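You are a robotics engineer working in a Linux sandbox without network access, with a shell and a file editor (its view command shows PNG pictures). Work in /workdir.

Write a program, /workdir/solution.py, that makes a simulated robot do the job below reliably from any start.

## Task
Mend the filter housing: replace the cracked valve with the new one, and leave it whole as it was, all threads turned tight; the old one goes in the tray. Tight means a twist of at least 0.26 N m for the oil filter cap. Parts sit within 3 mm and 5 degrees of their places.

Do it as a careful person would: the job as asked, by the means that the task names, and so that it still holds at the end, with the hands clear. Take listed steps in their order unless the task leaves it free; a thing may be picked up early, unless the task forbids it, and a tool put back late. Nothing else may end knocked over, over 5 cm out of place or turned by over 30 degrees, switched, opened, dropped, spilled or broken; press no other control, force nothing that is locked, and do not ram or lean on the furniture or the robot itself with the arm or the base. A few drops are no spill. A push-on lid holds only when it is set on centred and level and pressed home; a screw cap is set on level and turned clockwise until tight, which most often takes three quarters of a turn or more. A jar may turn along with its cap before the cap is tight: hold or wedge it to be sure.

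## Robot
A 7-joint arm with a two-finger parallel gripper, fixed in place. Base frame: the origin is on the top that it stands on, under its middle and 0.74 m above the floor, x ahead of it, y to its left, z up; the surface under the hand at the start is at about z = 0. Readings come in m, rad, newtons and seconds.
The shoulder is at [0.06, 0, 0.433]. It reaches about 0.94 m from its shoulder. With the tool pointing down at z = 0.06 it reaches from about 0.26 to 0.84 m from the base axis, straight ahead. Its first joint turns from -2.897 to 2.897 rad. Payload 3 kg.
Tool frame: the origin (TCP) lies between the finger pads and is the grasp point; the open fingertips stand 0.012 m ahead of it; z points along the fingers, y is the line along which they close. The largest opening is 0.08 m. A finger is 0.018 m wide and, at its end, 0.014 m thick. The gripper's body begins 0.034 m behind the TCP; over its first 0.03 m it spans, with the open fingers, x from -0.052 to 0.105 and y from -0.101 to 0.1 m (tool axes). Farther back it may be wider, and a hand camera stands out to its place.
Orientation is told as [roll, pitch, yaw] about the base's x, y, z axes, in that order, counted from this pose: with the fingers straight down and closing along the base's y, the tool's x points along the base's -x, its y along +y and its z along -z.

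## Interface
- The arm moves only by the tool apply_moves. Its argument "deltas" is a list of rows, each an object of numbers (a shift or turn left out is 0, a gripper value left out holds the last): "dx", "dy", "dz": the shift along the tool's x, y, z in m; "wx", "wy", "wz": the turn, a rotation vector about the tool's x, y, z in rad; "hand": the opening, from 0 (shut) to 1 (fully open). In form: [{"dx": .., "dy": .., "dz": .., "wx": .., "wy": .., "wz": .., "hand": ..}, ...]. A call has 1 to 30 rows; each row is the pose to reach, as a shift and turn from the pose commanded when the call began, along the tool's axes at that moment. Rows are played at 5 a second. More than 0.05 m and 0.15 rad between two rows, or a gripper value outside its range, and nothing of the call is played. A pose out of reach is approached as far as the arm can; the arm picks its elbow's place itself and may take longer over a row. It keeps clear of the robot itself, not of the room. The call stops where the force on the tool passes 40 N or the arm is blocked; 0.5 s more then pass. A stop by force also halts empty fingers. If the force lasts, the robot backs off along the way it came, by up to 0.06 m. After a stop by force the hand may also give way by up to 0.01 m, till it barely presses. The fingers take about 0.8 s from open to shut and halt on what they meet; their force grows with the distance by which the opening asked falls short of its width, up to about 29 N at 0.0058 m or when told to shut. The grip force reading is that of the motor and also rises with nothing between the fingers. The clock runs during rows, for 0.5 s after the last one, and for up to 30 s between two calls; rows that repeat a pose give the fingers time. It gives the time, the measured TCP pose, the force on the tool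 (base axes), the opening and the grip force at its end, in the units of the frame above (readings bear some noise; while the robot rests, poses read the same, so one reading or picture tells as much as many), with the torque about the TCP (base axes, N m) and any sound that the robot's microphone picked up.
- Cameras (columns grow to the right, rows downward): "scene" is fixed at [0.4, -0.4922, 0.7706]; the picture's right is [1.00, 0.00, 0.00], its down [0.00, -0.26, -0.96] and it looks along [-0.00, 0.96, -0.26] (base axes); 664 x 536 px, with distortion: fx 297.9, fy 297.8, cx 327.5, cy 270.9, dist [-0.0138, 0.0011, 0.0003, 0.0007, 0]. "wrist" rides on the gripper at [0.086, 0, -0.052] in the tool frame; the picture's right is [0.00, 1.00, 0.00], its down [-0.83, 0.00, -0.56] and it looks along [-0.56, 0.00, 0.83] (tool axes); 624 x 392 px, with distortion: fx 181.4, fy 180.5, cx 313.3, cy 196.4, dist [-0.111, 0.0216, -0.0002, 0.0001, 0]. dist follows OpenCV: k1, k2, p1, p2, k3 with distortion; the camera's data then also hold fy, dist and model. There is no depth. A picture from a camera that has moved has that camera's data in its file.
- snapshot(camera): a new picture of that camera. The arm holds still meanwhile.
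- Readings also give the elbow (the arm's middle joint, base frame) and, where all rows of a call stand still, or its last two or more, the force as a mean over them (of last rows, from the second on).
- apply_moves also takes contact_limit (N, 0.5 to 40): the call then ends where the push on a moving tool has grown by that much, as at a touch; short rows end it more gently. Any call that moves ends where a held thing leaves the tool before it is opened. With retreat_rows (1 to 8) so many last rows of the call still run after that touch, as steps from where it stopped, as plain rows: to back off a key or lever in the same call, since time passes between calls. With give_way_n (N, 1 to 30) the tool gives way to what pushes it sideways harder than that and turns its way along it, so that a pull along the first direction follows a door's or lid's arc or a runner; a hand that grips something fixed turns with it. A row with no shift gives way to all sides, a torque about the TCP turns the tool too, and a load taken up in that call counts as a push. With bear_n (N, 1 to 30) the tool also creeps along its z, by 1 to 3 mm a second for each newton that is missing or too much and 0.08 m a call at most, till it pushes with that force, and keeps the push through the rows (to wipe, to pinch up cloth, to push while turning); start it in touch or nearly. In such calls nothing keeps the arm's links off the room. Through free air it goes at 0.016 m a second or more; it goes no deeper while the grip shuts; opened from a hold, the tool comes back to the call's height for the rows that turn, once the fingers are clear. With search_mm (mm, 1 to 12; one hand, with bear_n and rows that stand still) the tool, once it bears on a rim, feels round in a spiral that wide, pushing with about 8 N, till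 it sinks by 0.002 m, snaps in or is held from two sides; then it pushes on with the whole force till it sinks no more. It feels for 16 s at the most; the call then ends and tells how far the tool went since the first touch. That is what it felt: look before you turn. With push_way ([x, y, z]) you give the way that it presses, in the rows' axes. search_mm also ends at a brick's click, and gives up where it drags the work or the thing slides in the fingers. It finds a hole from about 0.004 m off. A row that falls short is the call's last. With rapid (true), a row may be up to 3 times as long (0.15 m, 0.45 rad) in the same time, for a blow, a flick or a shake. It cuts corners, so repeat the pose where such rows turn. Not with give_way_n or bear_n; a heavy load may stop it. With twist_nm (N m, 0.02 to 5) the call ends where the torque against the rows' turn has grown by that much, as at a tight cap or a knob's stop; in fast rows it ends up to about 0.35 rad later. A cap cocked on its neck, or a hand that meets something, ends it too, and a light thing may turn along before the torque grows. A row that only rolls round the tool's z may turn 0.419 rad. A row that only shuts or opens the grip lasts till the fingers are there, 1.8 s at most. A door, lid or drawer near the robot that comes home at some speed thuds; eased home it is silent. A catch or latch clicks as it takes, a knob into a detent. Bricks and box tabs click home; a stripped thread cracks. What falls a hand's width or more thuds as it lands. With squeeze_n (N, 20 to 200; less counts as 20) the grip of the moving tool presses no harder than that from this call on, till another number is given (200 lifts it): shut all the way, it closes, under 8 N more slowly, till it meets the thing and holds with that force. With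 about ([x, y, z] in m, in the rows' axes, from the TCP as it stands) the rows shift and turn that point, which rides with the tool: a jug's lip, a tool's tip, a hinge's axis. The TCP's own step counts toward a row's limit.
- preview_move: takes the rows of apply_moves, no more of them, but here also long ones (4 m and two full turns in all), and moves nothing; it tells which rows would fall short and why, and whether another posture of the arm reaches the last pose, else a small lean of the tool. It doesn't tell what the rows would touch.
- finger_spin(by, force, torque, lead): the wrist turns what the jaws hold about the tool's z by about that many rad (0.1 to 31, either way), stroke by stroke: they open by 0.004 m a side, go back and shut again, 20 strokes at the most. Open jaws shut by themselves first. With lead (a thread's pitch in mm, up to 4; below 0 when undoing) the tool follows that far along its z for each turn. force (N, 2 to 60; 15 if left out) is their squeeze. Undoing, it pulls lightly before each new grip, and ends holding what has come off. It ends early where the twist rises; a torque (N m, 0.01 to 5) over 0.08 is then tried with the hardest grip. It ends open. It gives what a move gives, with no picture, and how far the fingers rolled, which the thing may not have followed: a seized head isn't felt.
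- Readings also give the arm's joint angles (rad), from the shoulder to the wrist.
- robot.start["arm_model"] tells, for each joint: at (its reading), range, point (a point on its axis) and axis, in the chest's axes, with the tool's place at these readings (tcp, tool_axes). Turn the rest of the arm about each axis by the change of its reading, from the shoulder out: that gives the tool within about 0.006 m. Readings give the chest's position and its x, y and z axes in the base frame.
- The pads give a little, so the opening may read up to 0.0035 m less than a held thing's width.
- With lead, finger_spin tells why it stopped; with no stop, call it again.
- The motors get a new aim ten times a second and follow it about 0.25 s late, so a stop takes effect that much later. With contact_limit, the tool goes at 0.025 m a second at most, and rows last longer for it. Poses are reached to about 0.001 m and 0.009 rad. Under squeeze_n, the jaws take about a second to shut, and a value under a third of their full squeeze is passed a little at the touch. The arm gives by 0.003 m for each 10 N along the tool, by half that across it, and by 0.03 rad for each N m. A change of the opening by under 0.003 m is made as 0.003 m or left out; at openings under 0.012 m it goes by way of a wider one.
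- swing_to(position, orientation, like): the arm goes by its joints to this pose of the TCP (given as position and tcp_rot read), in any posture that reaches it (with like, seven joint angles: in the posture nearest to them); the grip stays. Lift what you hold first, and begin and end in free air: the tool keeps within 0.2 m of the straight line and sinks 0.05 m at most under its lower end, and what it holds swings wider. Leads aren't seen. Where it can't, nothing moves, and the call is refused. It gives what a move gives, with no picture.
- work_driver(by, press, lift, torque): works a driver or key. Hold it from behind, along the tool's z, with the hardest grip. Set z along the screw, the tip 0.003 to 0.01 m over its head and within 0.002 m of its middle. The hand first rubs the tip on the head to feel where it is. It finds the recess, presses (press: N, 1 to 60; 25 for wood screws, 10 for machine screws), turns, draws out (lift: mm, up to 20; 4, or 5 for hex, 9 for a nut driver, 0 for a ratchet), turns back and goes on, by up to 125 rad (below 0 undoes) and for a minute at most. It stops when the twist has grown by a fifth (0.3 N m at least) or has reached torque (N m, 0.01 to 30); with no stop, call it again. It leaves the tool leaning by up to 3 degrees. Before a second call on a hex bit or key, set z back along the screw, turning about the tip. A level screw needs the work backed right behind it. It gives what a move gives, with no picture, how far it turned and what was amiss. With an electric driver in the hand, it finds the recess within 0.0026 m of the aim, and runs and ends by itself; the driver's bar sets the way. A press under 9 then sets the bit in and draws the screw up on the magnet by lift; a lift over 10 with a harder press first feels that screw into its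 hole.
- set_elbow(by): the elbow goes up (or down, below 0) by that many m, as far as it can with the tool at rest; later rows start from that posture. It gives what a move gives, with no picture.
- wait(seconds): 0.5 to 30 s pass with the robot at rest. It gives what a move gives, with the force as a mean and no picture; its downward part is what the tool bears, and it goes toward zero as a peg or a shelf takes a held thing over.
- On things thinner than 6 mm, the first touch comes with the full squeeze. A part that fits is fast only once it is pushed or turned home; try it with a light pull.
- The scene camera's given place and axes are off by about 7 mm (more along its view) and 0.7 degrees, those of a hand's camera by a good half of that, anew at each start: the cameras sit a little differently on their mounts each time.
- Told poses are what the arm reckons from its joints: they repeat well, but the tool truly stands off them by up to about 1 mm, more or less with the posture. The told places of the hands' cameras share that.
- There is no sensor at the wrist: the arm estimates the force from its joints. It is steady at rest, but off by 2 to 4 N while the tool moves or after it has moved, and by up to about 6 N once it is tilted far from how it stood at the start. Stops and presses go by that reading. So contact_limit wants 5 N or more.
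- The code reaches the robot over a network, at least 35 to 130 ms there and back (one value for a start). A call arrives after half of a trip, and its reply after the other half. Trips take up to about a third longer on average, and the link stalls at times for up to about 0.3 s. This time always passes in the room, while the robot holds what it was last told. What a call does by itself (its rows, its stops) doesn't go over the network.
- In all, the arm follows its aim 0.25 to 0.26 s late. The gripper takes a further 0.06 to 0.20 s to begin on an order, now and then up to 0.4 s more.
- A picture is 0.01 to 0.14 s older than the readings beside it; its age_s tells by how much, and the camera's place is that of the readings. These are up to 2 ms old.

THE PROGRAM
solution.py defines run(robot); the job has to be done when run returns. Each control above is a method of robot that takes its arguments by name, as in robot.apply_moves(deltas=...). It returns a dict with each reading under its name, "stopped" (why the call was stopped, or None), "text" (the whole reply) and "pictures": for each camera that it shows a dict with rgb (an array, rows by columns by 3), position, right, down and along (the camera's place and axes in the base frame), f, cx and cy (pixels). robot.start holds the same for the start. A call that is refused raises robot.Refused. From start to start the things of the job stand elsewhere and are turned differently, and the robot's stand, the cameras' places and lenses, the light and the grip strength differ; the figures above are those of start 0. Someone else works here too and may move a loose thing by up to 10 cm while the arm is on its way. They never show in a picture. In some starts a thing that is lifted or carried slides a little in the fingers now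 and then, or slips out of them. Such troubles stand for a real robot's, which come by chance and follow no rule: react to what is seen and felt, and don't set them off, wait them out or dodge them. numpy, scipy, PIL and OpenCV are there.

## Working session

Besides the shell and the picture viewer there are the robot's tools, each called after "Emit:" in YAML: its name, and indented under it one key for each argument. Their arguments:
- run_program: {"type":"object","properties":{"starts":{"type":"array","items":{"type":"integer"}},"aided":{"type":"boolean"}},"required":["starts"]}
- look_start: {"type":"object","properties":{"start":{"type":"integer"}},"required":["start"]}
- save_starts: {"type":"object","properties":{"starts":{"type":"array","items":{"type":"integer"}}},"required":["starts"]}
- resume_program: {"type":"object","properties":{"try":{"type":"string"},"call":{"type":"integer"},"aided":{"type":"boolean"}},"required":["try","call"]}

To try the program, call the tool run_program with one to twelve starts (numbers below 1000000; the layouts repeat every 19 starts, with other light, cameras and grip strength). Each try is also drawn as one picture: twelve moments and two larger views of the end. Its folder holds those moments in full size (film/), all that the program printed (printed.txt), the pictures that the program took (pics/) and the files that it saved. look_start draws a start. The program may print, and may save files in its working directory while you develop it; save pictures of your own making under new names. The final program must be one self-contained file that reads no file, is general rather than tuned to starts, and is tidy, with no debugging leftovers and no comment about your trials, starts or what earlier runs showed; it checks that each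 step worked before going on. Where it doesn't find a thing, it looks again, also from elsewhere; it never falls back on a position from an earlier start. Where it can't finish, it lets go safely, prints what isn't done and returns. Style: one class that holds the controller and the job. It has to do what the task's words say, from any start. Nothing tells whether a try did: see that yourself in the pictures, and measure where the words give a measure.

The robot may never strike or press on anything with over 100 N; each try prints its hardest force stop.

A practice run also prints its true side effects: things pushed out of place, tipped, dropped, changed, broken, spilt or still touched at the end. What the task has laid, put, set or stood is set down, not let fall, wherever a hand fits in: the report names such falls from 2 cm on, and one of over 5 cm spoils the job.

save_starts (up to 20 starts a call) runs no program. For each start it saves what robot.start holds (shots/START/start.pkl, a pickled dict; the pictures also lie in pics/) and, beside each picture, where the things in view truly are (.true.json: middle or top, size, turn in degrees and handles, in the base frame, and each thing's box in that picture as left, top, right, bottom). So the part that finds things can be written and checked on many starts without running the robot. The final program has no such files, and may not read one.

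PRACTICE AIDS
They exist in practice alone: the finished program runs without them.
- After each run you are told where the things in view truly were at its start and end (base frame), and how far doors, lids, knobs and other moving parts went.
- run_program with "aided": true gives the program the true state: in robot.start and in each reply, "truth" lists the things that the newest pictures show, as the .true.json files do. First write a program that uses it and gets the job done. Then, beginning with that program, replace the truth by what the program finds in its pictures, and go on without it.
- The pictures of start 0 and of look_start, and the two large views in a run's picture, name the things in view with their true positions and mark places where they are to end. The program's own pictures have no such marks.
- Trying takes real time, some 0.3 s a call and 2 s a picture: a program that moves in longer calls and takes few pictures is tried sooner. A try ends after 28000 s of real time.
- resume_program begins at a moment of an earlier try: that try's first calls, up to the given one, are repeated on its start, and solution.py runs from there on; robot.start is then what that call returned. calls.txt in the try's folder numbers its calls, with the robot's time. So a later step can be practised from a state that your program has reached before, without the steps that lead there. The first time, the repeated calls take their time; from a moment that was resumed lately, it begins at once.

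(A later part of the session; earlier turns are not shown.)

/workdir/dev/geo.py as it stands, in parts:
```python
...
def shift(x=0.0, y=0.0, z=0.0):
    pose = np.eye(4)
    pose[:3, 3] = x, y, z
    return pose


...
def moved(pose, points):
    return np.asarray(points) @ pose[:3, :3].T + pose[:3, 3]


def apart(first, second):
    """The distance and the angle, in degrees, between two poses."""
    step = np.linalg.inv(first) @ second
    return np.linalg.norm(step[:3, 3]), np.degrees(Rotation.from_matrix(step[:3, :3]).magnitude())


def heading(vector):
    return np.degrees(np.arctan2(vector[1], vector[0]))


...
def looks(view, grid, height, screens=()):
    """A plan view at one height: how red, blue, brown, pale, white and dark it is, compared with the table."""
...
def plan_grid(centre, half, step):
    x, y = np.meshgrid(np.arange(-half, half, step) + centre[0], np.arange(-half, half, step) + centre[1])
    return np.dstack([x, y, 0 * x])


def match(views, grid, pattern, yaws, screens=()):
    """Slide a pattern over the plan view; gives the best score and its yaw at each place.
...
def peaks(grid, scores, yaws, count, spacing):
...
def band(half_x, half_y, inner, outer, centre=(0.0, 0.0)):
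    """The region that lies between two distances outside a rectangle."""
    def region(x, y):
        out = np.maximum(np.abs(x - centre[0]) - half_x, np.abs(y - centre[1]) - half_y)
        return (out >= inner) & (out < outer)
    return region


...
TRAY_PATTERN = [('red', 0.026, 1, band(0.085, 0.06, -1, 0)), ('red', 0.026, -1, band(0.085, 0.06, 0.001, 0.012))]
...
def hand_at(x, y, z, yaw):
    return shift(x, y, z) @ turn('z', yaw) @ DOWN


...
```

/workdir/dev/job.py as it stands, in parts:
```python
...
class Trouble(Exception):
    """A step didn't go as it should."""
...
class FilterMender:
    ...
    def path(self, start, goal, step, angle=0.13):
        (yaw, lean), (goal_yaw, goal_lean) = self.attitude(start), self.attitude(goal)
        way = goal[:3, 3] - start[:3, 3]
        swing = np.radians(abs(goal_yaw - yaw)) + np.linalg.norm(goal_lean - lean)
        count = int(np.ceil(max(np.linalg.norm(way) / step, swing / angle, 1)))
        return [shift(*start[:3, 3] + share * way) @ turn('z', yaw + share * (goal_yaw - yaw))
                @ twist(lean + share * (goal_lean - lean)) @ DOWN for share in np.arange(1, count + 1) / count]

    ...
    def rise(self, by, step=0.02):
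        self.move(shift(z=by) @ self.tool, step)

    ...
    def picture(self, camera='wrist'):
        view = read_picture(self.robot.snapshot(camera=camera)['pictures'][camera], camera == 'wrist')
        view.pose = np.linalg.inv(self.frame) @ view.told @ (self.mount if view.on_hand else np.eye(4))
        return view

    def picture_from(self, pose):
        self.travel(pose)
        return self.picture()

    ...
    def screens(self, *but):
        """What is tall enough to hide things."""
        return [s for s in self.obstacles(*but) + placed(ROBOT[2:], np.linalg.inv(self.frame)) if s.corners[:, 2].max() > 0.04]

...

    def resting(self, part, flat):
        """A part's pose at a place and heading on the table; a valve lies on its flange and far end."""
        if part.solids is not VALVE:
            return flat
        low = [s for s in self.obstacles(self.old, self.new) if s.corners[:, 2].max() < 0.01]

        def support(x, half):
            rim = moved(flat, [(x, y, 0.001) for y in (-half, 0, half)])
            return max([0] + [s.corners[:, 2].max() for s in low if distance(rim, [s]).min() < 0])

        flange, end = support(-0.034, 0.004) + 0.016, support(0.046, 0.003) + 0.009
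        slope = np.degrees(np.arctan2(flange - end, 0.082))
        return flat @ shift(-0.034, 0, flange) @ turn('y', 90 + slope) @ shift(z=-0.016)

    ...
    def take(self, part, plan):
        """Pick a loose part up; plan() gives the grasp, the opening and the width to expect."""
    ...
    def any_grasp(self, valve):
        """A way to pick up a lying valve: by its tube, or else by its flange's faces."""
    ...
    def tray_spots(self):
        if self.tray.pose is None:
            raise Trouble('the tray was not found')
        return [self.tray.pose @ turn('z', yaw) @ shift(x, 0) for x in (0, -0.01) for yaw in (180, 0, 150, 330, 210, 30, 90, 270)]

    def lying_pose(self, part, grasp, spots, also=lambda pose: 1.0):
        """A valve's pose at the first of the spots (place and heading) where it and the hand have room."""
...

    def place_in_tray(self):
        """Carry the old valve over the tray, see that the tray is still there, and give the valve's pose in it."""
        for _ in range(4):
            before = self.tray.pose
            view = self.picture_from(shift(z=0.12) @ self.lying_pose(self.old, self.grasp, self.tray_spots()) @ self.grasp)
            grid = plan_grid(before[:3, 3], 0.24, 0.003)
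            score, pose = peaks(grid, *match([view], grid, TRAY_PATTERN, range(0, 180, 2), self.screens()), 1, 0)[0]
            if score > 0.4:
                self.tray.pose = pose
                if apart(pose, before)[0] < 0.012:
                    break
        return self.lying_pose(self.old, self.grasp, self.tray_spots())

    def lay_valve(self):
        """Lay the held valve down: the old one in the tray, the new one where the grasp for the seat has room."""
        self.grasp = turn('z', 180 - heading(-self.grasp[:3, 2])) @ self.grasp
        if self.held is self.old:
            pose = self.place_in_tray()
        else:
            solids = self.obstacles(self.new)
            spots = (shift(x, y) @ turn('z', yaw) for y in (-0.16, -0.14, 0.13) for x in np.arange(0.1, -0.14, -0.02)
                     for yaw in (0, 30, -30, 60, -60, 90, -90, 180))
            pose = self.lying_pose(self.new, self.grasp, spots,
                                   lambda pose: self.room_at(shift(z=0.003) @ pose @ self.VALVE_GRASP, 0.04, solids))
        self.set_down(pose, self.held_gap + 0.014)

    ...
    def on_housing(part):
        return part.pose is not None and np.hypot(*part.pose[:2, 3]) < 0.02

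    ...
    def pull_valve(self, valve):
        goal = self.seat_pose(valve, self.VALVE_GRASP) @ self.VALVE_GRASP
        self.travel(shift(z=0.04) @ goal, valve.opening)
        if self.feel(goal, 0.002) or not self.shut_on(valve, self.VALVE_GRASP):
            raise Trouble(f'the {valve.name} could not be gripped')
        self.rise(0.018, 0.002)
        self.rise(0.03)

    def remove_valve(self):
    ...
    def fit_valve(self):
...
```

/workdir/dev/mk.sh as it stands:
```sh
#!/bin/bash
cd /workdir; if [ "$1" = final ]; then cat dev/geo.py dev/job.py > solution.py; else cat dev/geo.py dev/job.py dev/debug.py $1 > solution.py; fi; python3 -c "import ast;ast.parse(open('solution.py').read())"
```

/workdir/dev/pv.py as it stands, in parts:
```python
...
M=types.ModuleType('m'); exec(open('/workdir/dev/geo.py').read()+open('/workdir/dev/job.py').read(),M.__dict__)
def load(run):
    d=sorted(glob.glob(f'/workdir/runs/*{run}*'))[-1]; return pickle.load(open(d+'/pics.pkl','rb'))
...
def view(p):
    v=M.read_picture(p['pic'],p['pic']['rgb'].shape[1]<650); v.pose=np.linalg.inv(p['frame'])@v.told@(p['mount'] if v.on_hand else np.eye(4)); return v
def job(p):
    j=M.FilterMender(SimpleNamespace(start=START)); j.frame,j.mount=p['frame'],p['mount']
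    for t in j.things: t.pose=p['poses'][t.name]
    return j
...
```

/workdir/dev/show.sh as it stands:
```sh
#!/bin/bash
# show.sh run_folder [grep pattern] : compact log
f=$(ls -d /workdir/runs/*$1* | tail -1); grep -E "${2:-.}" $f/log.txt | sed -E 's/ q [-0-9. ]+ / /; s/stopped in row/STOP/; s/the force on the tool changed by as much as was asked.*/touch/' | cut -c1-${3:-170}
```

```bash
cd /workdir; sed -n 520,800p dev/job.py; cat dev/debug.py; cat dev/pv.py
```

```text
        else:
            solids = self.obstacles(self.new)
            spots = (shift(x, y) @ turn('z', yaw) for y in (-0.16, -0.14, 0.13) for x in np.arange(0.1, -0.14, -0.02)
                     for yaw in (0, 30, -30, 60, -60, 90, -90, 180))
            pose = self.lying_pose(self.new, self.grasp, spots,
                                   lambda pose: self.room_at(shift(z=0.003) @ pose @ self.VALVE_GRASP, 0.04, solids))
        self.set_down(pose, self.held_gap + 0.014)

    def push_home(self, part):
        """Check by touch that a part is down on its seat, and push it with the fingertips if it isn't."""
        top = part.seat[2, 3] + part.length
        height = self.probe(top + 0.025, top - 0.006)
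        if height > top + 0.0012:
            self.press(28)
            self.rise(0.01)
            height = self.probe(height + 0.002, top - 0.006)
        self.rise(0.02)
        if abs(height - top) > 0.002:
            part.pose = shift(z=height - top) @ part.seat if height > top else None
            raise Trouble(f'the {part.name} is not down on its seat')
        part.pose = part.seat

    @staticmethod
    def on_housing(part):
        return part.pose is not None and np.hypot(*part.pose[:2, 3]) < 0.02

    # ------------------------------------------------------------ the cap's thread

    def grip_cap(self, height, yaw, squeeze=200):
        """Grip the hexagon of the cap on the housing, at the given yaw or as near as its flats allow."""
        for more in (0, 15, 30, 45):
            self.move(hand_at(0, 0, height + self.HEX_GRIP, yaw + more * np.sign(self.easy_yaw(np.eye(4)) - yaw)))
            if self.shut_on(self.cap, grasp_at(self.HEX_GRIP), squeeze=squeeze):
                return
            self.let_go(self.cap.opening)
        raise Trouble('the cap could not be gripped')

    def stroke_ends(self):
        """Two yaws, half a turn apart and on a pair of the hexagon's flats, between which the wrist can turn."""
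        first = 60 * round((self.easy_yaw(np.eye(4)) - 105) / 60)
        return first, first + 180

    def screw(self, degrees, pace, **options):
        """Turn the held cap along its thread, so many degrees a row; above zero undoes it."""
        angles = np.linspace(0, degrees, int(np.ceil(abs(degrees) / pace)) + 1)[1:]
        return self.play([shift(z=angle / 360 * self.PITCH) @ turn('z', angle) @ self.aim
                          for angle in np.r_[angles, degrees]], **options)

    def unscrew_cap(self, height):
        """Undo the cap half a turn at a time, till it follows a light pull."""
        yaw = self.stroke_ends()[0]
        self.travel(hand_at(0, 0, height + self.HEX_GRIP + 0.03, yaw), self.cap.opening)
        for stroke in range(14):
            self.grip_cap(height, yaw)
            start, gentle = self.tool, 12 * (stroke == 0)
            if (gentle and self.screw(gentle, 2)) or self.screw(180 - gentle, 7.4):
                raise Trouble('the cap does not turn')
            middle, before = (start[:2, 3] + self.tool[:2, 3]) / 2, self.tool[2, 3]
            height += before - start[2, 3]
            self.play([shift(z=0.003) @ self.aim] * 3)
            if self.tool[2, 3] > before + 0.0018:
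                return
            self.play([shift(z=-0.003) @ self.aim])
            self.let_go(self.cap.opening)
            self.set_frame(self.frame @ shift(*np.clip(middle, -0.002, 0.002)))
        raise Trouble('the cap does not come off')

    def screw_cap_down(self, height):
        """Do the cap up half a turn at a time; a light grip slips before the thread can strip."""
        yaw, home = self.stroke_ends()[1], self.cap.seat[2, 3]
        self.travel(hand_at(0, 0, height + self.HEX_GRIP + 0.03, yaw), self.cap.opening)
        for _ in range(14):
            self.grip_cap(height, yaw, 22)
            start = self.tool
            self.play([shift(z=-0.001) @ self.aim])
            stiff = self.screw(-180, 4 if height < home + 0.004 else 7.4, twist_nm=0.3)
            height += self.tool[2, 3] - start[2, 3]
            tight = stiff and self.tighten()
            self.let_go(self.cap.opening)
            if tight:
                return
        raise Trouble('the cap does not get tight')

    def tighten(self):
        """Turn on in small steps; tells whether the twist rose to well over what is asked."""
        for _ in range(12):
            self.screw(-2, 2)
            if self.reply['wrist_torque'][2] > 0.6 or self.gap > self.held_gap + 0.0008:
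                return True
        return False

    # ------------------------------------------------------------ steps

    def find_housing(self):
        self.set_frame(np.eye(4))
        self.rise(max(0.36 - self.tool[2, 3], 0))
        start = self.tool
        for camera, swing in (('scene', 0), ('wrist', 0), ('wrist', 90), ('wrist', -90)):
            self.set_frame(np.eye(4))
            if swing:
                self.move(hand_at(*start[:3, 3], self.easy_yaw(start) + swing))
            for score, guess in self.housing_guesses(self.picture(camera), start[:3, 3], 0.6, 0.006):
                self.set_frame(guess)
                overview = hand_at(0.14, 0.04, 0.33, 90)
                if score < 1.5 or not self.within_reach(overview):
                    continue
                self.move(overview)
                view = self.picture()
                score, guess = self.housing_guesses(view, (0, 0), 0.3, 0.004)[0]
                if score > 2.0:
                    self.set_frame(self.frame @ guess)
                    if self.calibrate(view):
                        return
        raise Trouble('the housing was not found')

    def ready_valve(self):
        """Lay the new valve where it can be taken with the grasp for the seat, unless it lies so already."""
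        if self.new.pose is None:
            self.look_for(self.new)
        try:
            self.seat_grasp(0.008)
        except NoRoom:
            self.take(self.new, lambda: self.any_grasp(self.new))
            self.rise(0.03)
            self.lay_valve()

    def remove_cap(self):
        if self.on_housing(self.cap):
            self.unscrew_cap(self.cap.pose[2, 3])
            self.rise(0.152 - self.load[2, 3], 0.012)
            self.park()
        elif self.cap.pose is None:
            self.look_for(self.cap)

    def remove_element(self):
        part = self.element
        if self.on_housing(part):
            grasp = self.top_grasp(part, part.pose)[0]
            goal = part.pose @ grasp
            self.travel(shift(z=0.04) @ goal, part.opening)
            if self.feel(goal, 0.002) or not self.shut_on(part, grasp):
                raise Trouble('the element could not be gripped')
            self.rise(0.142 - self.load[2, 3], 0.006)
            self.park()
        elif part.pose is None:
            self.look_for(part)

    def pull_valve(self, valve):
        goal = self.seat_pose(valve, self.VALVE_GRASP) @ self.VALVE_GRASP
        self.travel(shift(z=0.04) @ goal, valve.opening)
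        if self.feel(goal, 0.002) or not self.shut_on(valve, self.VALVE_GRASP):
            raise Trouble(f'the {valve.name} could not be gripped')
        self.rise(0.018, 0.002)
        self.rise(0.03)

    def remove_valve(self):
        valve = self.old
        if self.on_housing(valve):
            self.pull_valve(valve)
            self.lay_valve()
        for _ in range(3):
            if valve.pose is None or not self.find_part(valve, [self.picture()], valve.pose[:3, 3], 0.18):
                self.look_for(valve)
            if (np.abs(moved(np.linalg.inv(self.tray.pose) @ valve.pose, AXIS)[:, :2]) < (0.082, 0.057)).all():
                return
            self.take(valve, lambda: self.any_grasp(valve))
            self.rise(0.03)
            self.lay_valve()
        raise Trouble('the old valve is not in the tray')

    def fit_valve(self):
        valve = self.new
        if self.on_housing(valve):
            self.pull_valve(valve)
            self.lay_valve()
        self.ready_valve()
        self.take(valve, self.seat_grasp)
        self.rise(0.04)
        goal = self.seat_pose(valve, self.grasp) @ self.grasp
        self.travel(shift(z=0.045) @ goal)
        self.feel(shift(z=0.02) @ goal, 0.002) or self.feel(goal)
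        if self.load[2, 3] > valve.seat[2, 3] + 0.012:
            self.press(12, 6)
        self.press(25)
        if self.load[2, 3] > valve.seat[2, 3] + 0.007:
            raise Trouble('the new valve did not go into its seat')
        self.let_go(valve.opening)
        self.rise(0.04)
        self.push_home(valve)

    def fit_element(self):
        part = self.element
        if not self.on_housing(part):
            self.take(part, lambda: self.top_grasp(part, part.pose))
            goal = self.seat_pose(part, self.grasp) @ self.grasp
            self.travel(shift(z=0.094) @ goal)
            self.feel(shift(z=0.087) @ goal, 0.002) or self.feel(shift(z=0.07) @ goal)
            if self.load[2, 3] > part.seat[2, 3] + 0.08:
                self.press(20, 6)
            self.press(28)
            if self.load[2, 3] > part.seat[2, 3] + 0.025:
                raise Trouble('the element did not go over the valve')
            self.let_go(part.opening)
            self.rise(0.04)
        self.push_home(part)

    def fit_cap(self):
        cap = self.cap
        top = cap.seat[2, 3] + cap.length
        if not self.on_housing(cap):
            self.take(cap, lambda: self.top_grasp(cap, cap.pose))
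            goal = self.seat_pose(cap, self.grasp) @ self.grasp
            self.travel(shift(z=0.103) @ goal)
            if self.feel(shift(z=0.095) @ goal, 0.002) or self.feel(shift(z=0.08) @ goal):
                self.press(8, 6)
            for _ in range(3):
                if self.load[2, 3] > cap.seat[2, 3] + 0.02:
                    self.feel(shift(z=cap.seat[2, 3] + 0.015 - self.load[2, 3]) @ self.aim, 0.002)
            self.press(6)
            if self.load[2, 3] > cap.seat[2, 3] + 0.011:
                self.press(8, 3)
            if self.load[2, 3] > cap.seat[2, 3] + 0.015:
                raise Trouble('the cap did not go onto its neck')
            self.let_go(cap.opening)
            self.rise(0.03)
        height = self.probe(top + 0.02, top - 0.004)
        self.rise(0.01)
        self.screw_cap_down(height - cap.length)
        self.rise(0.03)
        height = self.probe(top + 0.012, top - 0.004)
        self.rise(0.02)
        if height > top + 0.002:
            self.unscrew_cap(height - cap.length)
            self.rise(0.152 - self.load[2, 3], 0.012)
            raise Trouble('the cap got tight too high up')

    def recover(self):
        """Put down whatever is held and get the hand clear."""
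        if not self.held:
            self.let_go(max(self.gap, 0.03))
            self.rise(0.04)
        elif self.held.solids is VALVE:
            self.rise(0.04)
            self.lay_valve()
        else:
            if self.on_housing(SimpleNamespace(pose=self.load)):
                self.rise(max(0.152 - self.load[2, 3], 0), 0.006)
            self.park()

    def attempt(self, step):
        for _ in range(4):
            try:
                if _:
                    self.recover()
                step()
                return True
            except (Trouble, self.robot.Refused) as trouble:
                print(f'{step.__name__}: {trouble}')
        return False

    def run(self):
        steps = [self.find_housing, self.ready_valve, self.remove_cap, self.remove_element, self.remove_valve,
                 self.fit_valve, self.fit_element, self.fit_cap]
        while steps and self.attempt(steps[0]):
            steps.pop(0)
        if steps:
            print('Not done:', ', '.join(step.__name__.replace('_', ' ') for step in steps))
        self.rise(0.06)


def run(robot):
    FilterMender(robot).run()


# ======== development wrapper (never part of the final program)
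import pickle, time, traceback, sys
VERBOSE = True
def _f(x, n=0): return ' '.join(f'{v:.{n}f}' for v in np.ravel(x))
class Spy:
    def __init__(s, robot): s._r = robot; s.start = robot.start; s.Refused = robot.Refused; s.truth = {}; s.n = 0; s.log = open('log.txt', 'w'); s.job = None; s.pics = []
    def say(s, *a): print(*a, file=s.log, flush=True)
    def __getattr__(s, name):
        def call(**kw):
            o = getattr(s._r, name)(**kw); s.n += 1; j = s.job; Fi = np.linalg.inv(j.frame)
            who = '<'.join([f.name for f in traceback.extract_stack()[-2::-1] if f.name not in ('play', 'wrapped', '<lambda>', '<listcomp>')][:3])
            if name == 'snapshot':
                for t in o.get('truth', []): s.truth[t['name']] = t
                s.seen = [t['name'] for t in o.get('truth', [])]
                s.say(s.n, 'snapshot', who)
                s.pics.append(dict(n=s.n, who=who, pic=o['pictures'][kw['camera']], truth=o.get('truth'), frame=j.frame, mount=j.mount, tool=j.tool, grasp=j.grasp, held=j.held and j.held.name, poses={t.name: t.pose for t in j.things}))
            elif 'position' in o:
                extra = [l[:150] for l in o['text'].split('\n') if l.split(':')[0] not in ('time','position','tcp_rot','contact_force','wrist_torque','finger_gap','grasp_force','joint angles','elbow','chest position','chest axes','pictures','truth',"joints allow a turn about the tool's z of",'mean force','stops so far') and not l.startswith('stopped')]
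                s.say(s.n, who, 't%.0f' % o['time'], 'p', _f(moved(Fi, o['position']) * 1000, 1), 'F', _f(Fi[:3, :3] @ o.get('mean force', o['contact_force']), 0), 'Tz%.2f' % o['wrist_torque'][2], 'gap%.1f' % (o['finger_gap'] * 1000), 'q', _f(o['joint angles'], 1), (o['stopped'] or '')[:75], *extra)
            return o
        return call
NAMES = {'cap': 'oil filter cap', 'element': 'filter element', 'old valve': 'cracked valve', 'new valve': 'new valve'}
def true_of(job, part):
    spy = job.robot
    for n, t in spy.truth.items():
        if (n == NAMES[part.name] or part.name in n) and 'centre' in t and n in spy.seen: return moved(np.linalg.inv(job.frame), t['centre']), t['tilt']
    return None, None
def wrap(name, after):
    f = getattr(FilterMender, name)
    def wrapped(self, *a, **k):
        r = f(self, *a, **k); after(self, r, *a, **k); return r
    setattr(FilterMender, name, wrapped)
def _found(j, r, part, views, *a, **k):
    c, tilt = true_of(j, part)
    if r:
        e = moved(part.pose, [0, 0, part.length / 2])
        j.robot.say('   FOUND', part.name, _f(e * 1000, 1), 'err', None if c is None else _f((e - c) * 1000, 1), 'tilt %.0f/%s' % (np.degrees(np.arccos(min(part.pose[2, 2],1))), tilt))
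    else: j.robot.say('   NOT FOUND', part.name, None if c is None else _f(c * 1000))
wrap('find_part', _found)
def _hold(j, r, *a, **k):
    if not j.held or not j.robot.truth: return
    j.picture()
    c, tilt = true_of(j, j.held); e = moved(j.load, [0, 0, j.held.length / 2])
    j.robot.say('   HOLD', j.held.name, 'err', None if c is None else _f((e - c) * 1000, 1), 'tilt %.1f/%s' % (np.degrees(np.arccos(min(j.load[2, 2],1))), tilt))
wrap('travel', _hold)
wrap('probe', lambda j, r, *a, **k: j.robot.say('   PROBE %.1f' % (r * 1000)))
wrap('recover', lambda j, r: j.robot.say('   RECOVERED'))
wrap('place_in_tray', lambda j, r: j.robot.say('   TRAY', _f(j.tray.pose[:2, 3] * 1000), round(heading(j.tray.pose[:3, 0]))))
_T = Trouble.__init__
SPY = []
def _init(s, *a): _T(s, *a); 'to grip the new' in a[0] or SPY[0].say('   TROUBLE', *a)
Trouble.__init__ = _init
def run(robot):
    spy = Spy(robot); SPY.append(spy); job = FilterMender(spy); spy.job = job; t = time.process_time()
    try: job.run()
    except Exception: traceback.print_exc(limit=-3, file=sys.stdout); traceback.print_exc(file=spy.log)
    print('calls', spy.n, 'sim', job.reply['time'], 'cpu', round(time.process_time() - t))
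    spy.log.close(); pickle.dump(spy.pics, open('pics.pkl', 'wb'))
import sys,pickle,glob,types,numpy as np,cv2
from types import SimpleNamespace
np.set_printoptions(precision=2,suppress=True,linewidth=200)
M=types.ModuleType('m'); exec(open('/workdir/dev/geo.py').read()+open('/workdir/dev/job.py').read(),M.__dict__)
def load(run):
    d=sorted(glob.glob(f'/workdir/runs/*{run}*'))[-1]; return pickle.load(open(d+'/pics.pkl','rb'))
START=pickle.load(open('/workdir/shots/0/start.pkl','rb'))
def view(p):
    v=M.read_picture(p['pic'],p['pic']['rgb'].shape[1]<650); v.pose=np.linalg.inv(p['frame'])@v.told@(p['mount'] if v.on_hand else np.eye(4)); return v
def job(p):
    j=M.FilterMender(SimpleNamespace(start=START)); j.frame,j.mount=p['frame'],p['mount']
    for t in j.things: t.pose=p['poses'][t.name]
    return j
def truth(p,name):
    for t in p['truth'] or []:
        if name in t['name'] and 'centre' in t: return M.moved(np.linalg.inv(p['frame']),t['centre']),t['tilt'],t['yaw']
if __name__=='__main__':
    P=load(sys.argv[1]); ns=[int(a) for a in sys.argv[2:]]
    if not ns: print([(p['n'],p['who'].split('<')[1]) for p in P]); sys.exit()
    ims=[cv2.resize(p['pic']['rgb'][:,:,::-1],(624,392)) for p in P if p['n'] in ns]
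    if len(ims)%2 and len(ims)>1: ims.append(ims[0]*0)
    cv2.imwrite('/workdir/tmp/s.png',np.vstack([np.hstack(ims[i:i+2]) for i in range(0,len(ims),2)]))
```

```bash
cd /workdir; cat dev/t15.py; python3 dev/pv.py 023; ls runs | tail -5
```

```text
import sys; sys.path.insert(0,'dev')
from pv import *
P={p['n']:p for p in load('023_')}
fo=M.fit_outlines
def f(*a,**k):
    r=fo(*a,**k); print(a[1][0][1],round(r[1],2),end=' | '); return r
M.fit_outlines=f
for ns in ([134],[137,142],[146,148]):
  for prior in (1,0):
    j=job(P[134]); 
    if not prior: j.old.pose=None
    r=j.find_part(j.old,[view(P[n]) for n in ns]); print('\n',ns,prior,r and (M.moved(j.old.pose,[0,0,.05])-truth(P[134],'cracked')[0])*1000)
j=job(P[212]); j.cap.pose=M.shift(-.179,-.145)@M.turn('z',j.cap.yaw); g=j.top_grasp(j.cap,j.cap.pose)[0]; print(g.round(3), j.attitude(j.seat_pose(j.cap,g)@g))
[(2, 'find_housing'), (4, 'find_housing'), (6, 'calibrate'), (8, 'calibrate'), (10, 'calibrate'), (12, 'calibrate'), (16, 'take'), (27, '_hold'), (99, '_hold'), (113, '_hold'), (129, '_hold'), (134, 'remove_valve'), (137, 'picture_from'), (142, 'picture_from'), (146, 'picture_from'), (148, 'picture_from'), (152, 'take'), (163, '_hold'), (178, 'take'), (187, '_hold'), (205, 'take'), (208, 'picture_from'), (212, 'picture_from')]
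018_start18
020_start2
021_start2
022_start2
023_start2
```

```bash
cd /workdir; python3 dev/pv.py 023 134 137 142 146
```

```text
(no output)
```

View /workdir/tmp/s.png

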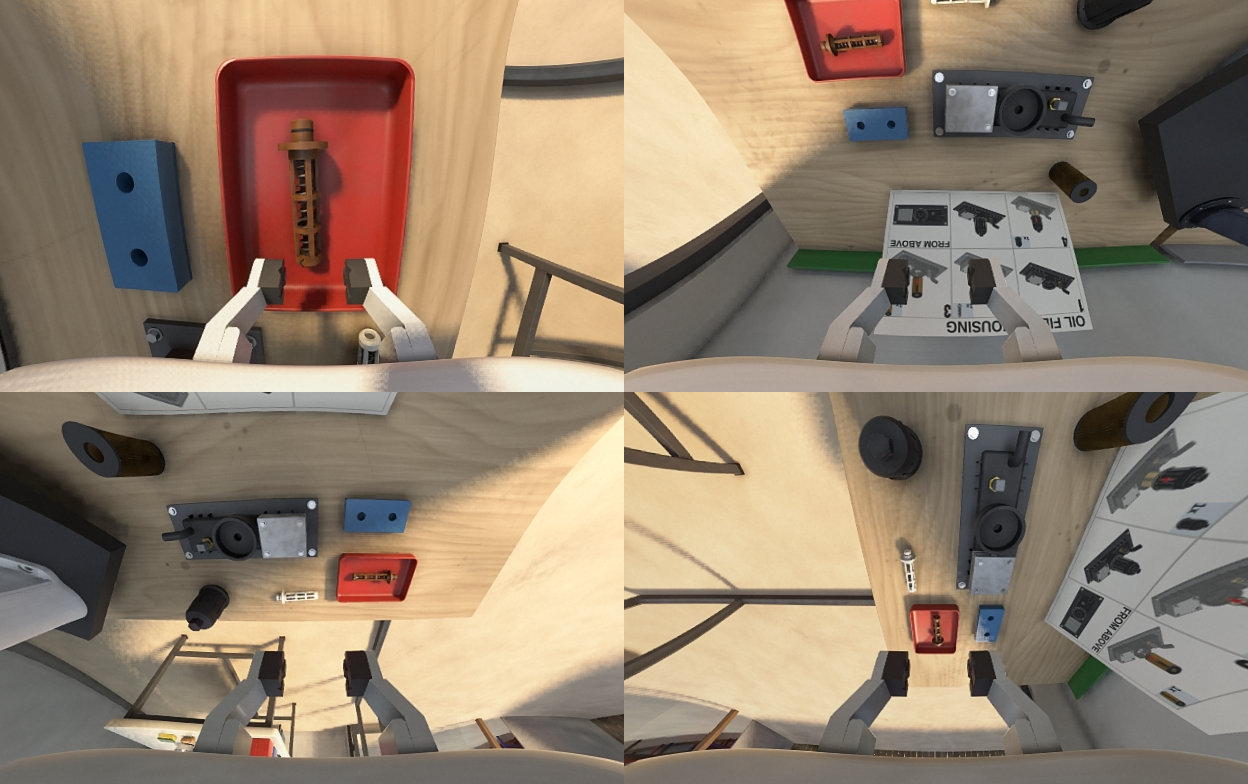

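```bash
cd /workdir; cat > dev/t16.py <<'E'
import sys; sys.path.insert(0,'dev')
from pv import *
P={p['n']:p for p in load('023_')}
j=job(P[134])
for n in (6,8,10,12,16,27,99,129,134,137,142,146,148,208,212):
    p=dict(P[n]); p['frame']=P[134]['frame']; p['mount']=P[134]['mount']
    v=view(p)
    grid=M.plan_grid(j.tray.pose[:3,3],0.2,0.002)
    loc=M.moved(np.linalg.inv(j.tray.pose),grid)
    inside=M.band(0.075,0.05,-1,0)(loc[...,0],loc[...,1])
    L=M.looks(v,grid,0.013,j.screens())
    b=L['brown'][inside]
    print(n,'seen %.2f'%np.isfinite(b).mean(),'brown mm2 %.0f'%(np.nansum(b)*4),'red %.2f'%np.nanmean(L['red'][inside]) if np.isfinite(b).any() else '')
E
python3 dev/t16.py
```

```text
6 seen 0.78 brown mm2 6 red 1.00
8 seen 0.59 brown mm2 8 red 0.96
10 seen 1.00 brown mm2 18 red 0.96
12 seen 1.00 brown mm2 0 red 1.00
16 seen 0.00 brown mm2 0 
27 seen 0.00 brown mm2 13 red 1.00
99 seen 0.00 brown mm2 0 
129 seen 0.65 brown mm2 1265 red 0.84
134 seen 0.71 brown mm2 892 red 0.84
137 seen 0.95 brown mm2 1246 red 0.91
142 seen 1.00 brown mm2 1560 red 0.94
146 seen 0.45 brown mm2 552 red 0.90
148 seen 1.00 brown mm2 1070 red 0.91
208 seen 0.93 brown mm2 1237 red 0.90
212 seen 1.00 brown mm2 1474 red 0.93
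```

```bash
cd /workdir; python3 - <<'E'
s=open('dev/job.py').read()
old=s[s.index("    def remove_valve(self):"):s.index("    def fit_valve(self):")]
new='''    def remove_valve(self):
        valve = self.old
        if self.on_housing(valve):
            self.pull_valve(valve)
            self.lay_valve()
            if self.tray_holds_valve(self.picture()):
                return
        for _ in range(3):
            if self.tray_holds_valve(self.picture_from(hand_at(0.2, -0.08, 0.3, 0))):
                return
            valve.pose = None
            self.take(valve, lambda: self.any_grasp(valve))
            self.rise(0.03)
            self.lay_valve()
        raise Trouble('the old valve is not in the tray')

'''
s=s.replace(old,new)
old=s[s.index("    def place_in_tray(self):"):s.index("    def lay_valve(self):")]
new='''    def place_in_tray(self):
        """Carry the old valve over the tray, see that the tray is still there, and give the valve's pose in it."""
        for _ in range(4):
            before = self.tray.pose
            self.find_tray(self.picture_from(shift(z=0.12) @ self.lying_pose(self.old, self.grasp, self.tray_spots()) @ self.grasp))
            if apart(self.tray.pose, before)[0] < 0.012:
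                break
        return self.lying_pose(self.old, self.grasp, self.tray_spots())

'''
s=s.replace(old,new)
s=s.replace('''    def resting(self, part, flat):''','''    def find_tray(self, view):
        """Follow the tray, in case it has been pushed aside."""
        grid = plan_grid(self.tray.pose[:3, 3], 0.24, 0.003)
        yaws = heading(self.tray.pose[:3, 0]) + np.arange(-90, 90, 2)
        score, pose = peaks(grid, *match([view], grid, TRAY_PATTERN, yaws, self.screens()), 1, 0)[0]
        if score > 0.4:
            self.tray.pose = pose

    def tray_holds_valve(self, view):
        self.find_tray(view)
        grid = plan_grid(self.tray.pose[:3, 3], 0.2, 0.002)
        x, y, _ = np.moveaxis(moved(np.linalg.inv(self.tray.pose), grid), -1, 0)
        brown = looks(view, grid, 0.013, self.screens())['brown'][band(0.075, 0.05, -1, 0)(x, y)]
        return np.nansum(brown) * 0.002 ** 2 > 3e-4

    def resting(self, part, flat):''')
open('dev/job.py','w').write(s)
E
dev/mk.sh
```

```text
(no output)
```

Emit:
run_program:
  starts: [2]
  aided: true

```text
start 2: the program ran to its end; ended at 622 s after 332 calls; force stops 0; side effects: none; picture: runs/024_start2/film.png
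truly, at the start (base frame, m): new valve middle [0.303, 0.553, 0.013], turned 11.0 degrees; oil filter cap middle [0.3, 0.364, 0.106], turned 45.0 degrees; scrap tray top [0.576, 0.485, 0.004], turned 45.0 degrees; leaflet middle [0.131, 0.602, 0.133], turned 44.0 degrees; valve holder middle [0.463, 0.569, 0.01], turned 45.0 degrees
truly, at the end (base frame, m): oil filter cap middle [0.3, 0.364, 0.106], turned -15.0 degrees; cracked valve middle [0.585, 0.484, 0.018], turned 135.0 degrees; scrap tray top [0.576, 0.485, 0.004], turned 45.0 degrees; leaflet middle [0.131, 0.602, 0.133], turned 44.0 degrees; valve holder middle [0.463, 0.569, 0.01], turned 45.0 degrees; tray middle [0.576, 0.485, 0.014], turned 45.0 degrees
calls 332 sim 622.5 cpu 23
```

```bash
cd /workdir; dev/show.sh 024 . 190 | tail -150
```

```text
188 move<travel<picture_from t366 p 139.9 21.5 330.4 F -1 -1 -0 Tz0.01 gap45.1 
189 move<travel<picture_from t367 p 139.5 20.0 330.5 F 1 -2 -1 Tz0.03 gap45.1 
190 move<travel<picture_from t368 p 140.5 19.8 320.5 F 1 -1 -0 Tz0.03 gap45.1 
191 snapshot picture<picture_from<look_for
   FOUND cap -112.9 -164.7 58.0 err -2.0 -0.7 0.0 tilt 0/0
192 move<travel<take t379 p -113.5 -164.5 320.3 F -1 -0 0 Tz-0.06 gap45.1 
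193 straighten_arm<travel<take t381 p -113.4 -164.5 320.1 F -1 -1 0 Tz-0.02 gap45.1 out of reach, approached as far as the arm can: row 1
194 move<travel<take t383 p -112.3 -165.1 163.4 F 1 -2 1 Tz-0.14 gap45.1 
195 snapshot picture<take<fit_cap
   NOT FOUND cap -111 -164 58
196 move<take<fit_cap t384 p -112.8 -164.9 138.3 F -2 -3 -0 Tz-0.02 gap45.1 
197 feel<take<fit_cap t387 p -113.2 -164.4 117.6 F -0 -2 1 Tz0.02 gap45.1 
198 feel<take<fit_cap t389 p -112.4 -164.2 113.3 F -0 -2 0 Tz0.01 gap45.1 
199 set_fingers<shut_on<take t390 p -112.4 -164.2 113.3 F 0 -2 1 Tz0.03 gap23.5 
200 set_fingers<shut_on<take t391 p -112.5 -164.3 113.3 F 0 -2 1 Tz0.03 gap23.5 
201 move<travel<fit_cap t393 p -113.2 -163.9 264.6 F -2 -1 -2 Tz-0.03 gap23.5 
202 move<travel<fit_cap t395 p 0.8 -0.4 264.4 F -1 -1 -2 Tz-0.06 gap23.5 
203 snapshot picture<_hold<fit_cap
   HOLD cap err 0.7 -1.0 -0.1 tilt 0.2/0
204 feel<fit_cap<attempt t397 p 0.2 0.2 256.9 F -0 -2 -1 Tz-0.01 gap23.5 
205 feel<fit_cap<attempt t401 p 0.5 -0.0 241.0 F -1 -1 -1 Tz0.03 gap23.5 
206 feel<fit_cap<attempt t406 p -0.2 -0.5 196.4 F -0 -1 -1 Tz-0.01 gap23.5 
207 feel<fit_cap<attempt t408 p 0.6 -0.2 177.1 F 0 -2 -1 Tz0.12 gap23.5 
208 press<fit_cap<attempt t411 p 0.5 -1.0 170.2 F -0 -4 3 Tz-0.15 gap23.5 
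209 press<fit_cap<attempt t414 p 0.5 -1.0 170.2 F 1 -4 5 Tz-0.14 gap23.5 
210 set_fingers<let_go<fit_cap t416 p 0.5 -1.0 170.2 F 0 -2 0 Tz-0.14 gap44.5 
211 move<rise<fit_cap t417 p 0.0 0.2 199.9 F -0 -2 -2 Tz0.03 gap44.5 
212 move<travel<probe t418 p 0.1 0.3 203.9 F -0 -1 -1 Tz-0.14 gap44.5 
213 move<travel<probe t420 p 0.2 -0.6 203.7 F -1 -0 -1 Tz-0.08 gap0.0 
214 set_fingers<probe<fit_cap t421 p 0.2 -0.6 203.7 F -1 -0 -0 Tz-0.08 gap0.0 
215 feel<probe<fit_cap t426 p 0.2 -0.5 185.7 F 1 -0 -0 Tz-0.05 gap0.0 STOP 22: touch
   PROBE 173.2
216 move<rise<fit_cap t427 p -0.3 -0.2 195.7 F 1 -1 -1 Tz0.01 gap0.0 
217 move<travel<screw_cap_down t428 p -0.2 -0.2 200.6 F 0 -0 -0 Tz-0.08 gap0.0 
218 move<travel<screw_cap_down t430 p -0.1 0.4 200.5 F -0 -1 -1 Tz-0.08 gap45.1 
219 move<grip_cap<screw_cap_down t431 p 0.3 -0.5 170.5 F -1 -1 -1 Tz0.01 gap45.1 
220 set_fingers<shut_on<grip_cap t433 p 0.2 -0.4 170.5 F -1 -1 -1 Tz0.07 gap23.7 
221 set_fingers<shut_on<grip_cap t434 p 0.2 -0.4 170.5 F -1 -1 -1 Tz-0.02 gap23.7 
222 screw_cap_down<fit_cap<attempt t435 p 0.2 -0.4 170.5 F -1 -1 -1 Tz0.05 gap23.7 
223 screw<screw_cap_down<fit_cap t441 p -0.5 0.5 169.0 F 0 0 0 Tz-0.05 gap23.7 
224 screw<screw_cap_down<fit_cap t442 p -0.4 0.5 168.8 F -0 -1 -0 Tz-0.07 gap23.7 STOP 3: the torque grew by the amount asked; the commanded pose i
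225 screw<tighten<screw_cap_down t443 p -0.4 0.5 168.8 F -1 -1 -1 Tz0.13 gap23.7 
226 screw<tighten<screw_cap_down t444 p -0.4 0.5 168.8 F -2 -1 -2 Tz0.02 gap23.7 
227 screw<tighten<screw_cap_down t445 p -0.4 0.5 168.8 F -1 -1 -1 Tz0.02 gap23.7 
228 screw<tighten<screw_cap_down t446 p -0.4 0.5 168.8 F -2 0 -0 Tz0.06 gap23.7 
229 screw<tighten<screw_cap_down t447 p -0.3 0.6 168.8 F -1 -1 -0 Tz0.03 gap23.7 
230 screw<tighten<screw_cap_down t448 p -0.3 0.6 168.7 F -1 -1 1 Tz0.02 gap23.7 
231 screw<tighten<screw_cap_down t449 p -0.3 0.6 168.7 F -1 -1 1 Tz0.00 gap23.7 
232 screw<tighten<screw_cap_down t450 p -0.3 0.6 168.7 F -1 -1 1 Tz0.10 gap23.7 
233 screw<tighten<screw_cap_down t451 p -0.3 0.6 168.7 F -2 -1 0 Tz0.00 gap23.7 
234 screw<tighten<screw_cap_down t452 p -0.3 0.6 168.7 F -2 -1 0 Tz0.01 gap23.7 
235 screw<tighten<screw_cap_down t452 p -0.2 0.7 168.6 F -2 -1 0 Tz0.08 gap23.7 
236 screw<tighten<screw_cap_down t454 p -0.2 0.7 168.6 F -2 -1 -0 Tz-0.02 gap23.7 
237 set_fingers<let_go<screw_cap_down t454 p -0.2 0.6 168.6 F -2 -1 -0 Tz-0.10 gap44.7 
238 move<grip_cap<screw_cap_down t460 p 0.0 0.4 169.1 F -2 -0 -0 Tz-0.10 gap44.7 
239 move<grip_cap<screw_cap_down t462 p -0.4 -0.0 169.4 F -0 -1 -0 Tz-0.09 gap44.7 
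240 set_fingers<shut_on<grip_cap t463 p -0.1 0.1 169.3 F -0 -1 0 Tz-0.19 gap27.1 
241 set_fingers<shut_on<grip_cap t464 p -0.1 0.1 169.3 F -0 -1 0 Tz-0.15 gap27.1 
242 set_fingers<let_go<grip_cap t465 p -0.1 0.1 169.3 F -0 -1 0 Tz-0.15 gap44.9 
243 move<grip_cap<screw_cap_down t466 p 0.7 0.3 169.1 F 0 -2 0 Tz-0.11 gap44.9 
244 set_fingers<shut_on<grip_cap t468 p 0.1 0.2 168.9 F -0 -2 0 Tz-0.11 gap25.2 
245 set_fingers<shut_on<grip_cap t469 p 0.1 0.2 168.9 F -0 -2 0 Tz-0.08 gap25.2 
246 screw_cap_down<fit_cap<attempt t470 p 0.1 0.2 168.9 F -1 -2 4 Tz-0.10 gap25.2 
247 screw<screw_cap_down<fit_cap t476 p -0.3 0.0 168.1 F -0 -0 -1 Tz-0.02 gap23.9 STOP 16: the torque grew by the amount asked; the commanded pose 
248 screw<tighten<screw_cap_down t477 p -0.3 0.0 168.1 F 0 -1 -1 Tz-0.07 gap23.9 
249 screw<tighten<screw_cap_down t478 p -0.3 0.0 168.1 F 0 -1 -2 Tz0.00 gap23.9 
250 screw<tighten<screw_cap_down t479 p -0.3 0.0 168.0 F 0 -1 -1 Tz-0.02 gap23.9 
251 screw<tighten<screw_cap_down t480 p -0.3 0.0 168.0 F -0 -1 -1 Tz0.08 gap23.9 
252 screw<tighten<screw_cap_down t481 p -0.3 0.0 168.0 F -0 -1 -1 Tz0.20 gap23.9 
253 screw<tighten<screw_cap_down t482 p -0.3 0.0 168.0 F -1 -1 -1 Tz0.04 gap23.9 
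254 screw<tighten<screw_cap_down t483 p -0.3 0.0 168.0 F -0 -2 -1 Tz0.00 gap23.9 
255 screw<tighten<screw_cap_down t484 p -0.4 0.1 167.9 F -0 -2 -0 Tz0.08 gap23.9 
256 screw<tighten<screw_cap_down t485 p -0.4 0.1 167.9 F -0 -1 0 Tz0.00 gap23.9 
257 screw<tighten<screw_cap_down t486 p -0.4 0.1 167.9 F -0 -1 -1 Tz0.01 gap23.9 
258 screw<tighten<screw_cap_down t487 p -0.4 0.1 167.9 F -0 -1 -1 Tz0.02 gap23.9 
259 screw<tighten<screw_cap_down t488 p -0.4 0.1 167.9 F 0 -0 -2 Tz-0.04 gap23.9 
260 set_fingers<let_go<screw_cap_down t489 p -0.4 0.1 167.8 F -0 -1 -2 Tz-0.04 gap44.9 
261 move<grip_cap<screw_cap_down t494 p -0.0 -0.1 168.1 F -1 -2 -1 Tz-0.05 gap44.9 
262 set_fingers<shut_on<grip_cap t496 p -0.0 -0.1 168.0 F -1 -2 -0 Tz-0.10 gap27.3 
263 set_fingers<shut_on<grip_cap t497 p -0.0 -0.1 168.0 F -1 -2 -0 Tz-0.08 gap27.3 
264 set_fingers<let_go<grip_cap t498 p -0.0 -0.1 168.0 F -1 -2 -0 Tz-0.05 gap45.4 
265 move<grip_cap<screw_cap_down t499 p -0.2 -0.2 168.3 F -2 -1 -1 Tz0.03 gap45.4 
266 set_fingers<shut_on<grip_cap t501 p -0.0 -0.2 168.3 F -2 -1 -1 Tz0.06 gap26.5 
267 set_fingers<shut_on<grip_cap t501 p -0.0 -0.2 168.3 F -2 -1 -1 Tz0.05 gap26.5 
268 set_fingers<let_go<grip_cap t502 p -0.1 -0.2 168.2 F -2 -1 -1 Tz0.04 gap45.6 
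269 move<grip_cap<screw_cap_down t504 p 0.3 0.4 168.2 F -1 -2 -1 Tz-0.10 gap45.6 
270 set_fingers<shut_on<grip_cap t506 p 0.0 0.2 168.1 F -1 -2 -0 Tz-0.14 gap23.9 
271 set_fingers<shut_on<grip_cap t506 p 0.0 0.2 168.1 F -1 -2 -1 Tz-0.13 gap23.7 
272 screw_cap_down<fit_cap<attempt t507 p 0.0 0.2 168.1 F -2 -2 2 Tz-0.16 gap23.7 
273 screw<screw_cap_down<fit_cap t511 p 0.2 0.3 167.6 F -1 -2 -0 Tz0.05 gap23.7 STOP 11: the torque grew by the amount asked; the commanded pose 
274 screw<tighten<screw_cap_down t512 p 0.3 0.2 167.5 F -1 -2 -1 Tz0.05 gap23.7 
275 screw<tighten<screw_cap_down t513 p 0.3 0.2 167.5 F -1 -2 -0 Tz0.02 gap23.7 
276 screw<tighten<screw_cap_down t514 p 0.3 0.2 167.5 F -1 -2 -0 Tz-0.05 gap23.7 
277 screw<tighten<screw_cap_down t515 p 0.3 0.2 167.5 F -1 -2 -1 Tz0.00 gap23.7 
278 screw<tighten<screw_cap_down t516 p 0.3 0.2 167.5 F -1 -2 -1 Tz0.01 gap23.7 
279 screw<tighten<screw_cap_down t517 p 0.2 0.2 167.5 F -1 -1 -0 Tz-0.02 gap23.7 
280 screw<tighten<screw_cap_down t518 p 0.2 0.2 167.4 F -2 -1 -0 Tz-0.13 gap23.7 
281 screw<tighten<screw_cap_down t518 p 0.2 0.2 167.4 F -2 -2 -0 Tz-0.08 gap23.7 
282 screw<tighten<screw_cap_down t520 p 0.2 0.2 167.4 F -3 -2 -1 Tz-0.02 gap23.7 
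283 screw<tighten<screw_cap_down t520 p 0.2 0.2 167.4 F -3 -2 -1 Tz-0.01 gap23.7 
284 screw<tighten<screw_cap_down t521 p 0.2 0.2 167.4 F -2 -2 -1 Tz-0.20 gap23.7 
285 screw<tighten<screw_cap_down t522 p 0.2 0.2 167.4 F -2 -2 -0 Tz-0.01 gap23.7 
286 set_fingers<let_go<screw_cap_down t523 p 0.2 0.2 167.3 F -2 -2 -0 Tz0.00 gap44.7 
287 move<grip_cap<screw_cap_down t528 p 0.1 0.2 167.7 F -0 0 1 Tz-0.07 gap44.7 
288 set_fingers<shut_on<grip_cap t529 p -0.0 0.2 167.7 F -0 -0 1 Tz-0.07 gap24.6 
289 set_fingers<shut_on<grip_cap t530 p -0.0 0.2 167.7 F -0 -0 1 Tz-0.05 gap24.6 
290 screw_cap_down<fit_cap<attempt t531 p -0.0 0.2 167.7 F -1 0 4 Tz-0.11 gap24.6 
291 screw<screw_cap_down<fit_cap t538 p -0.4 0.4 166.1 F -2 -1 3 Tz-0.08 gap23.7 
292 screw<screw_cap_down<fit_cap t540 p -0.3 0.5 165.9 F -0 1 3 Tz-0.04 gap23.7 
293 set_fingers<let_go<screw_cap_down t541 p -0.4 0.5 165.9 F -1 -2 0 Tz-0.07 gap44.7 
294 move<grip_cap<screw_cap_down t546 p -0.5 -0.1 166.0 F -0 0 -0 Tz-0.04 gap44.7 
295 move<grip_cap<screw_cap_down t547 p -0.5 -0.5 165.7 F -1 -0 0 Tz0.06 gap44.7 
296 set_fingers<shut_on<grip_cap t549 p 0.1 -0.1 165.8 F -1 0 0 Tz0.01 gap23.9 
297 set_fingers<shut_on<grip_cap t550 p 0.1 -0.1 165.8 F -1 0 0 Tz0.07 gap23.7 
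298 screw_cap_down<fit_cap<attempt t551 p 0.1 -0.1 165.8 F -3 -0 4 Tz0.03 gap23.7 
299 screw<screw_cap_down<fit_cap t556 p -0.1 0.2 164.2 F -2 -5 4 Tz-0.03 gap23.7 
300 screw<screw_cap_down<fit_cap t557 p -0.1 0.2 164.1 F -6 -3 5 Tz-0.12 gap23.7 
301 set_fingers<let_go<screw_cap_down t559 p -0.1 0.2 164.0 F -0 -1 1 Tz-0.17 gap44.7 
302 move<grip_cap<screw_cap_down t564 p 0.4 0.5 164.5 F -1 1 -1 Tz-0.10 gap44.7 
303 move<grip_cap<screw_cap_down t565 p 0.6 0.5 164.3 F -0 0 -1 Tz-0.17 gap44.7 
304 set_fingers<shut_on<grip_cap t567 p 0.2 0.2 164.2 F -1 -0 -1 Tz-0.18 gap23.7 
305 set_fingers<shut_on<grip_cap t568 p 0.2 0.2 164.2 F -1 -0 -1 Tz-0.19 gap23.7 
306 screw_cap_down<fit_cap<attempt t569 p 0.2 0.2 164.2 F -1 0 -1 Tz-0.18 gap23.7 
307 screw<screw_cap_down<fit_cap t576 p 0.2 0.0 163.2 F 0 1 2 Tz0.11 gap23.7 
308 screw<screw_cap_down<fit_cap t582 p -0.2 -0.0 162.6 F 5 0 -0 Tz0.02 gap23.7 
309 set_fingers<let_go<screw_cap_down t583 p -0.2 -0.2 162.5 F 1 -2 -0 Tz0.00 gap44.7 
310 move<grip_cap<screw_cap_down t588 p -0.5 -0.4 162.6 F -2 -0 -1 Tz0.04 gap44.7 
311 move<grip_cap<screw_cap_down t589 p -0.4 -0.2 162.6 F -1 -0 -1 Tz-0.09 gap44.7 
312 set_fingers<shut_on<grip_cap t591 p -0.0 0.2 162.6 F -0 -0 -0 Tz-0.05 gap23.7 
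313 set_fingers<shut_on<grip_cap t592 p -0.0 0.2 162.6 F -1 -1 -0 Tz-0.10 gap23.7 
314 screw_cap_down<fit_cap<attempt t593 p -0.0 0.2 162.6 F -2 -1 2 Tz-0.06 gap23.7 
315 screw<screw_cap_down<fit_cap t598 p -0.0 -0.2 162.1 F -2 -2 2 Tz-0.07 gap23.7 
316 screw<screw_cap_down<fit_cap t601 p 0.0 -0.2 161.9 F -0 1 -1 Tz-0.63 gap23.9 STOP 5: the torque grew by the amount asked; the commanded pose i
317 screw<tighten<screw_cap_down t602 p 0.1 -0.2 161.9 F 0 0 -1 Tz0.16 gap23.7 
318 screw<tighten<screw_cap_down t603 p 0.1 -0.2 161.9 F 0 0 -1 Tz0.44 gap23.7 
319 screw<tighten<screw_cap_down t604 p 0.1 -0.2 161.9 F -0 0 -2 Tz0.40 gap23.7 
320 screw<tighten<screw_cap_down t604 p 0.1 -0.2 161.9 F -0 0 -2 Tz0.21 gap23.7 
321 screw<tighten<screw_cap_down t606 p 0.1 -0.2 161.9 F -0 -0 -2 Tz0.23 gap23.7 
322 screw<tighten<screw_cap_down t606 p 0.1 -0.2 161.8 F -1 -0 -3 Tz0.55 gap23.7 
323 screw<tighten<screw_cap_down t607 p 0.2 -0.2 161.8 F 0 0 -2 Tz0.54 gap23.9 
324 screw<tighten<screw_cap_down t608 p 0.2 -0.2 161.8 F -0 0 -2 Tz0.63 gap24.4 
325 set_fingers<let_go<screw_cap_down t610 p 0.2 -0.2 161.8 F -1 1 -2 Tz-0.16 gap45.4 
326 move<rise<fit_cap t611 p 0.0 -0.0 191.3 F -1 -1 -1 Tz-0.06 gap45.4 
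327 move<travel<probe t612 p 0.4 0.0 196.5 F -1 -2 -1 Tz-0.09 gap45.4 
328 move<travel<probe t614 p -0.1 0.1 196.0 F -1 -1 -1 Tz-0.15 gap0.0 
329 set_fingers<probe<fit_cap t615 p -0.1 0.1 196.0 F -1 -1 -1 Tz-0.15 gap0.0 
330 feel<probe<fit_cap t620 p -0.2 0.4 176.7 F -1 -0 0 Tz-0.21 gap0.0 STOP 22: touch
   PROBE 164.2
331 move<rise<fit_cap t621 p 0.1 -0.2 196.2 F -0 -0 -2 Tz-0.01 gap0.0 
332 move<rise<run t622 p 0.0 0.1 256.4 F -0 -0 0 Tz-0.16 gap0.0 
```

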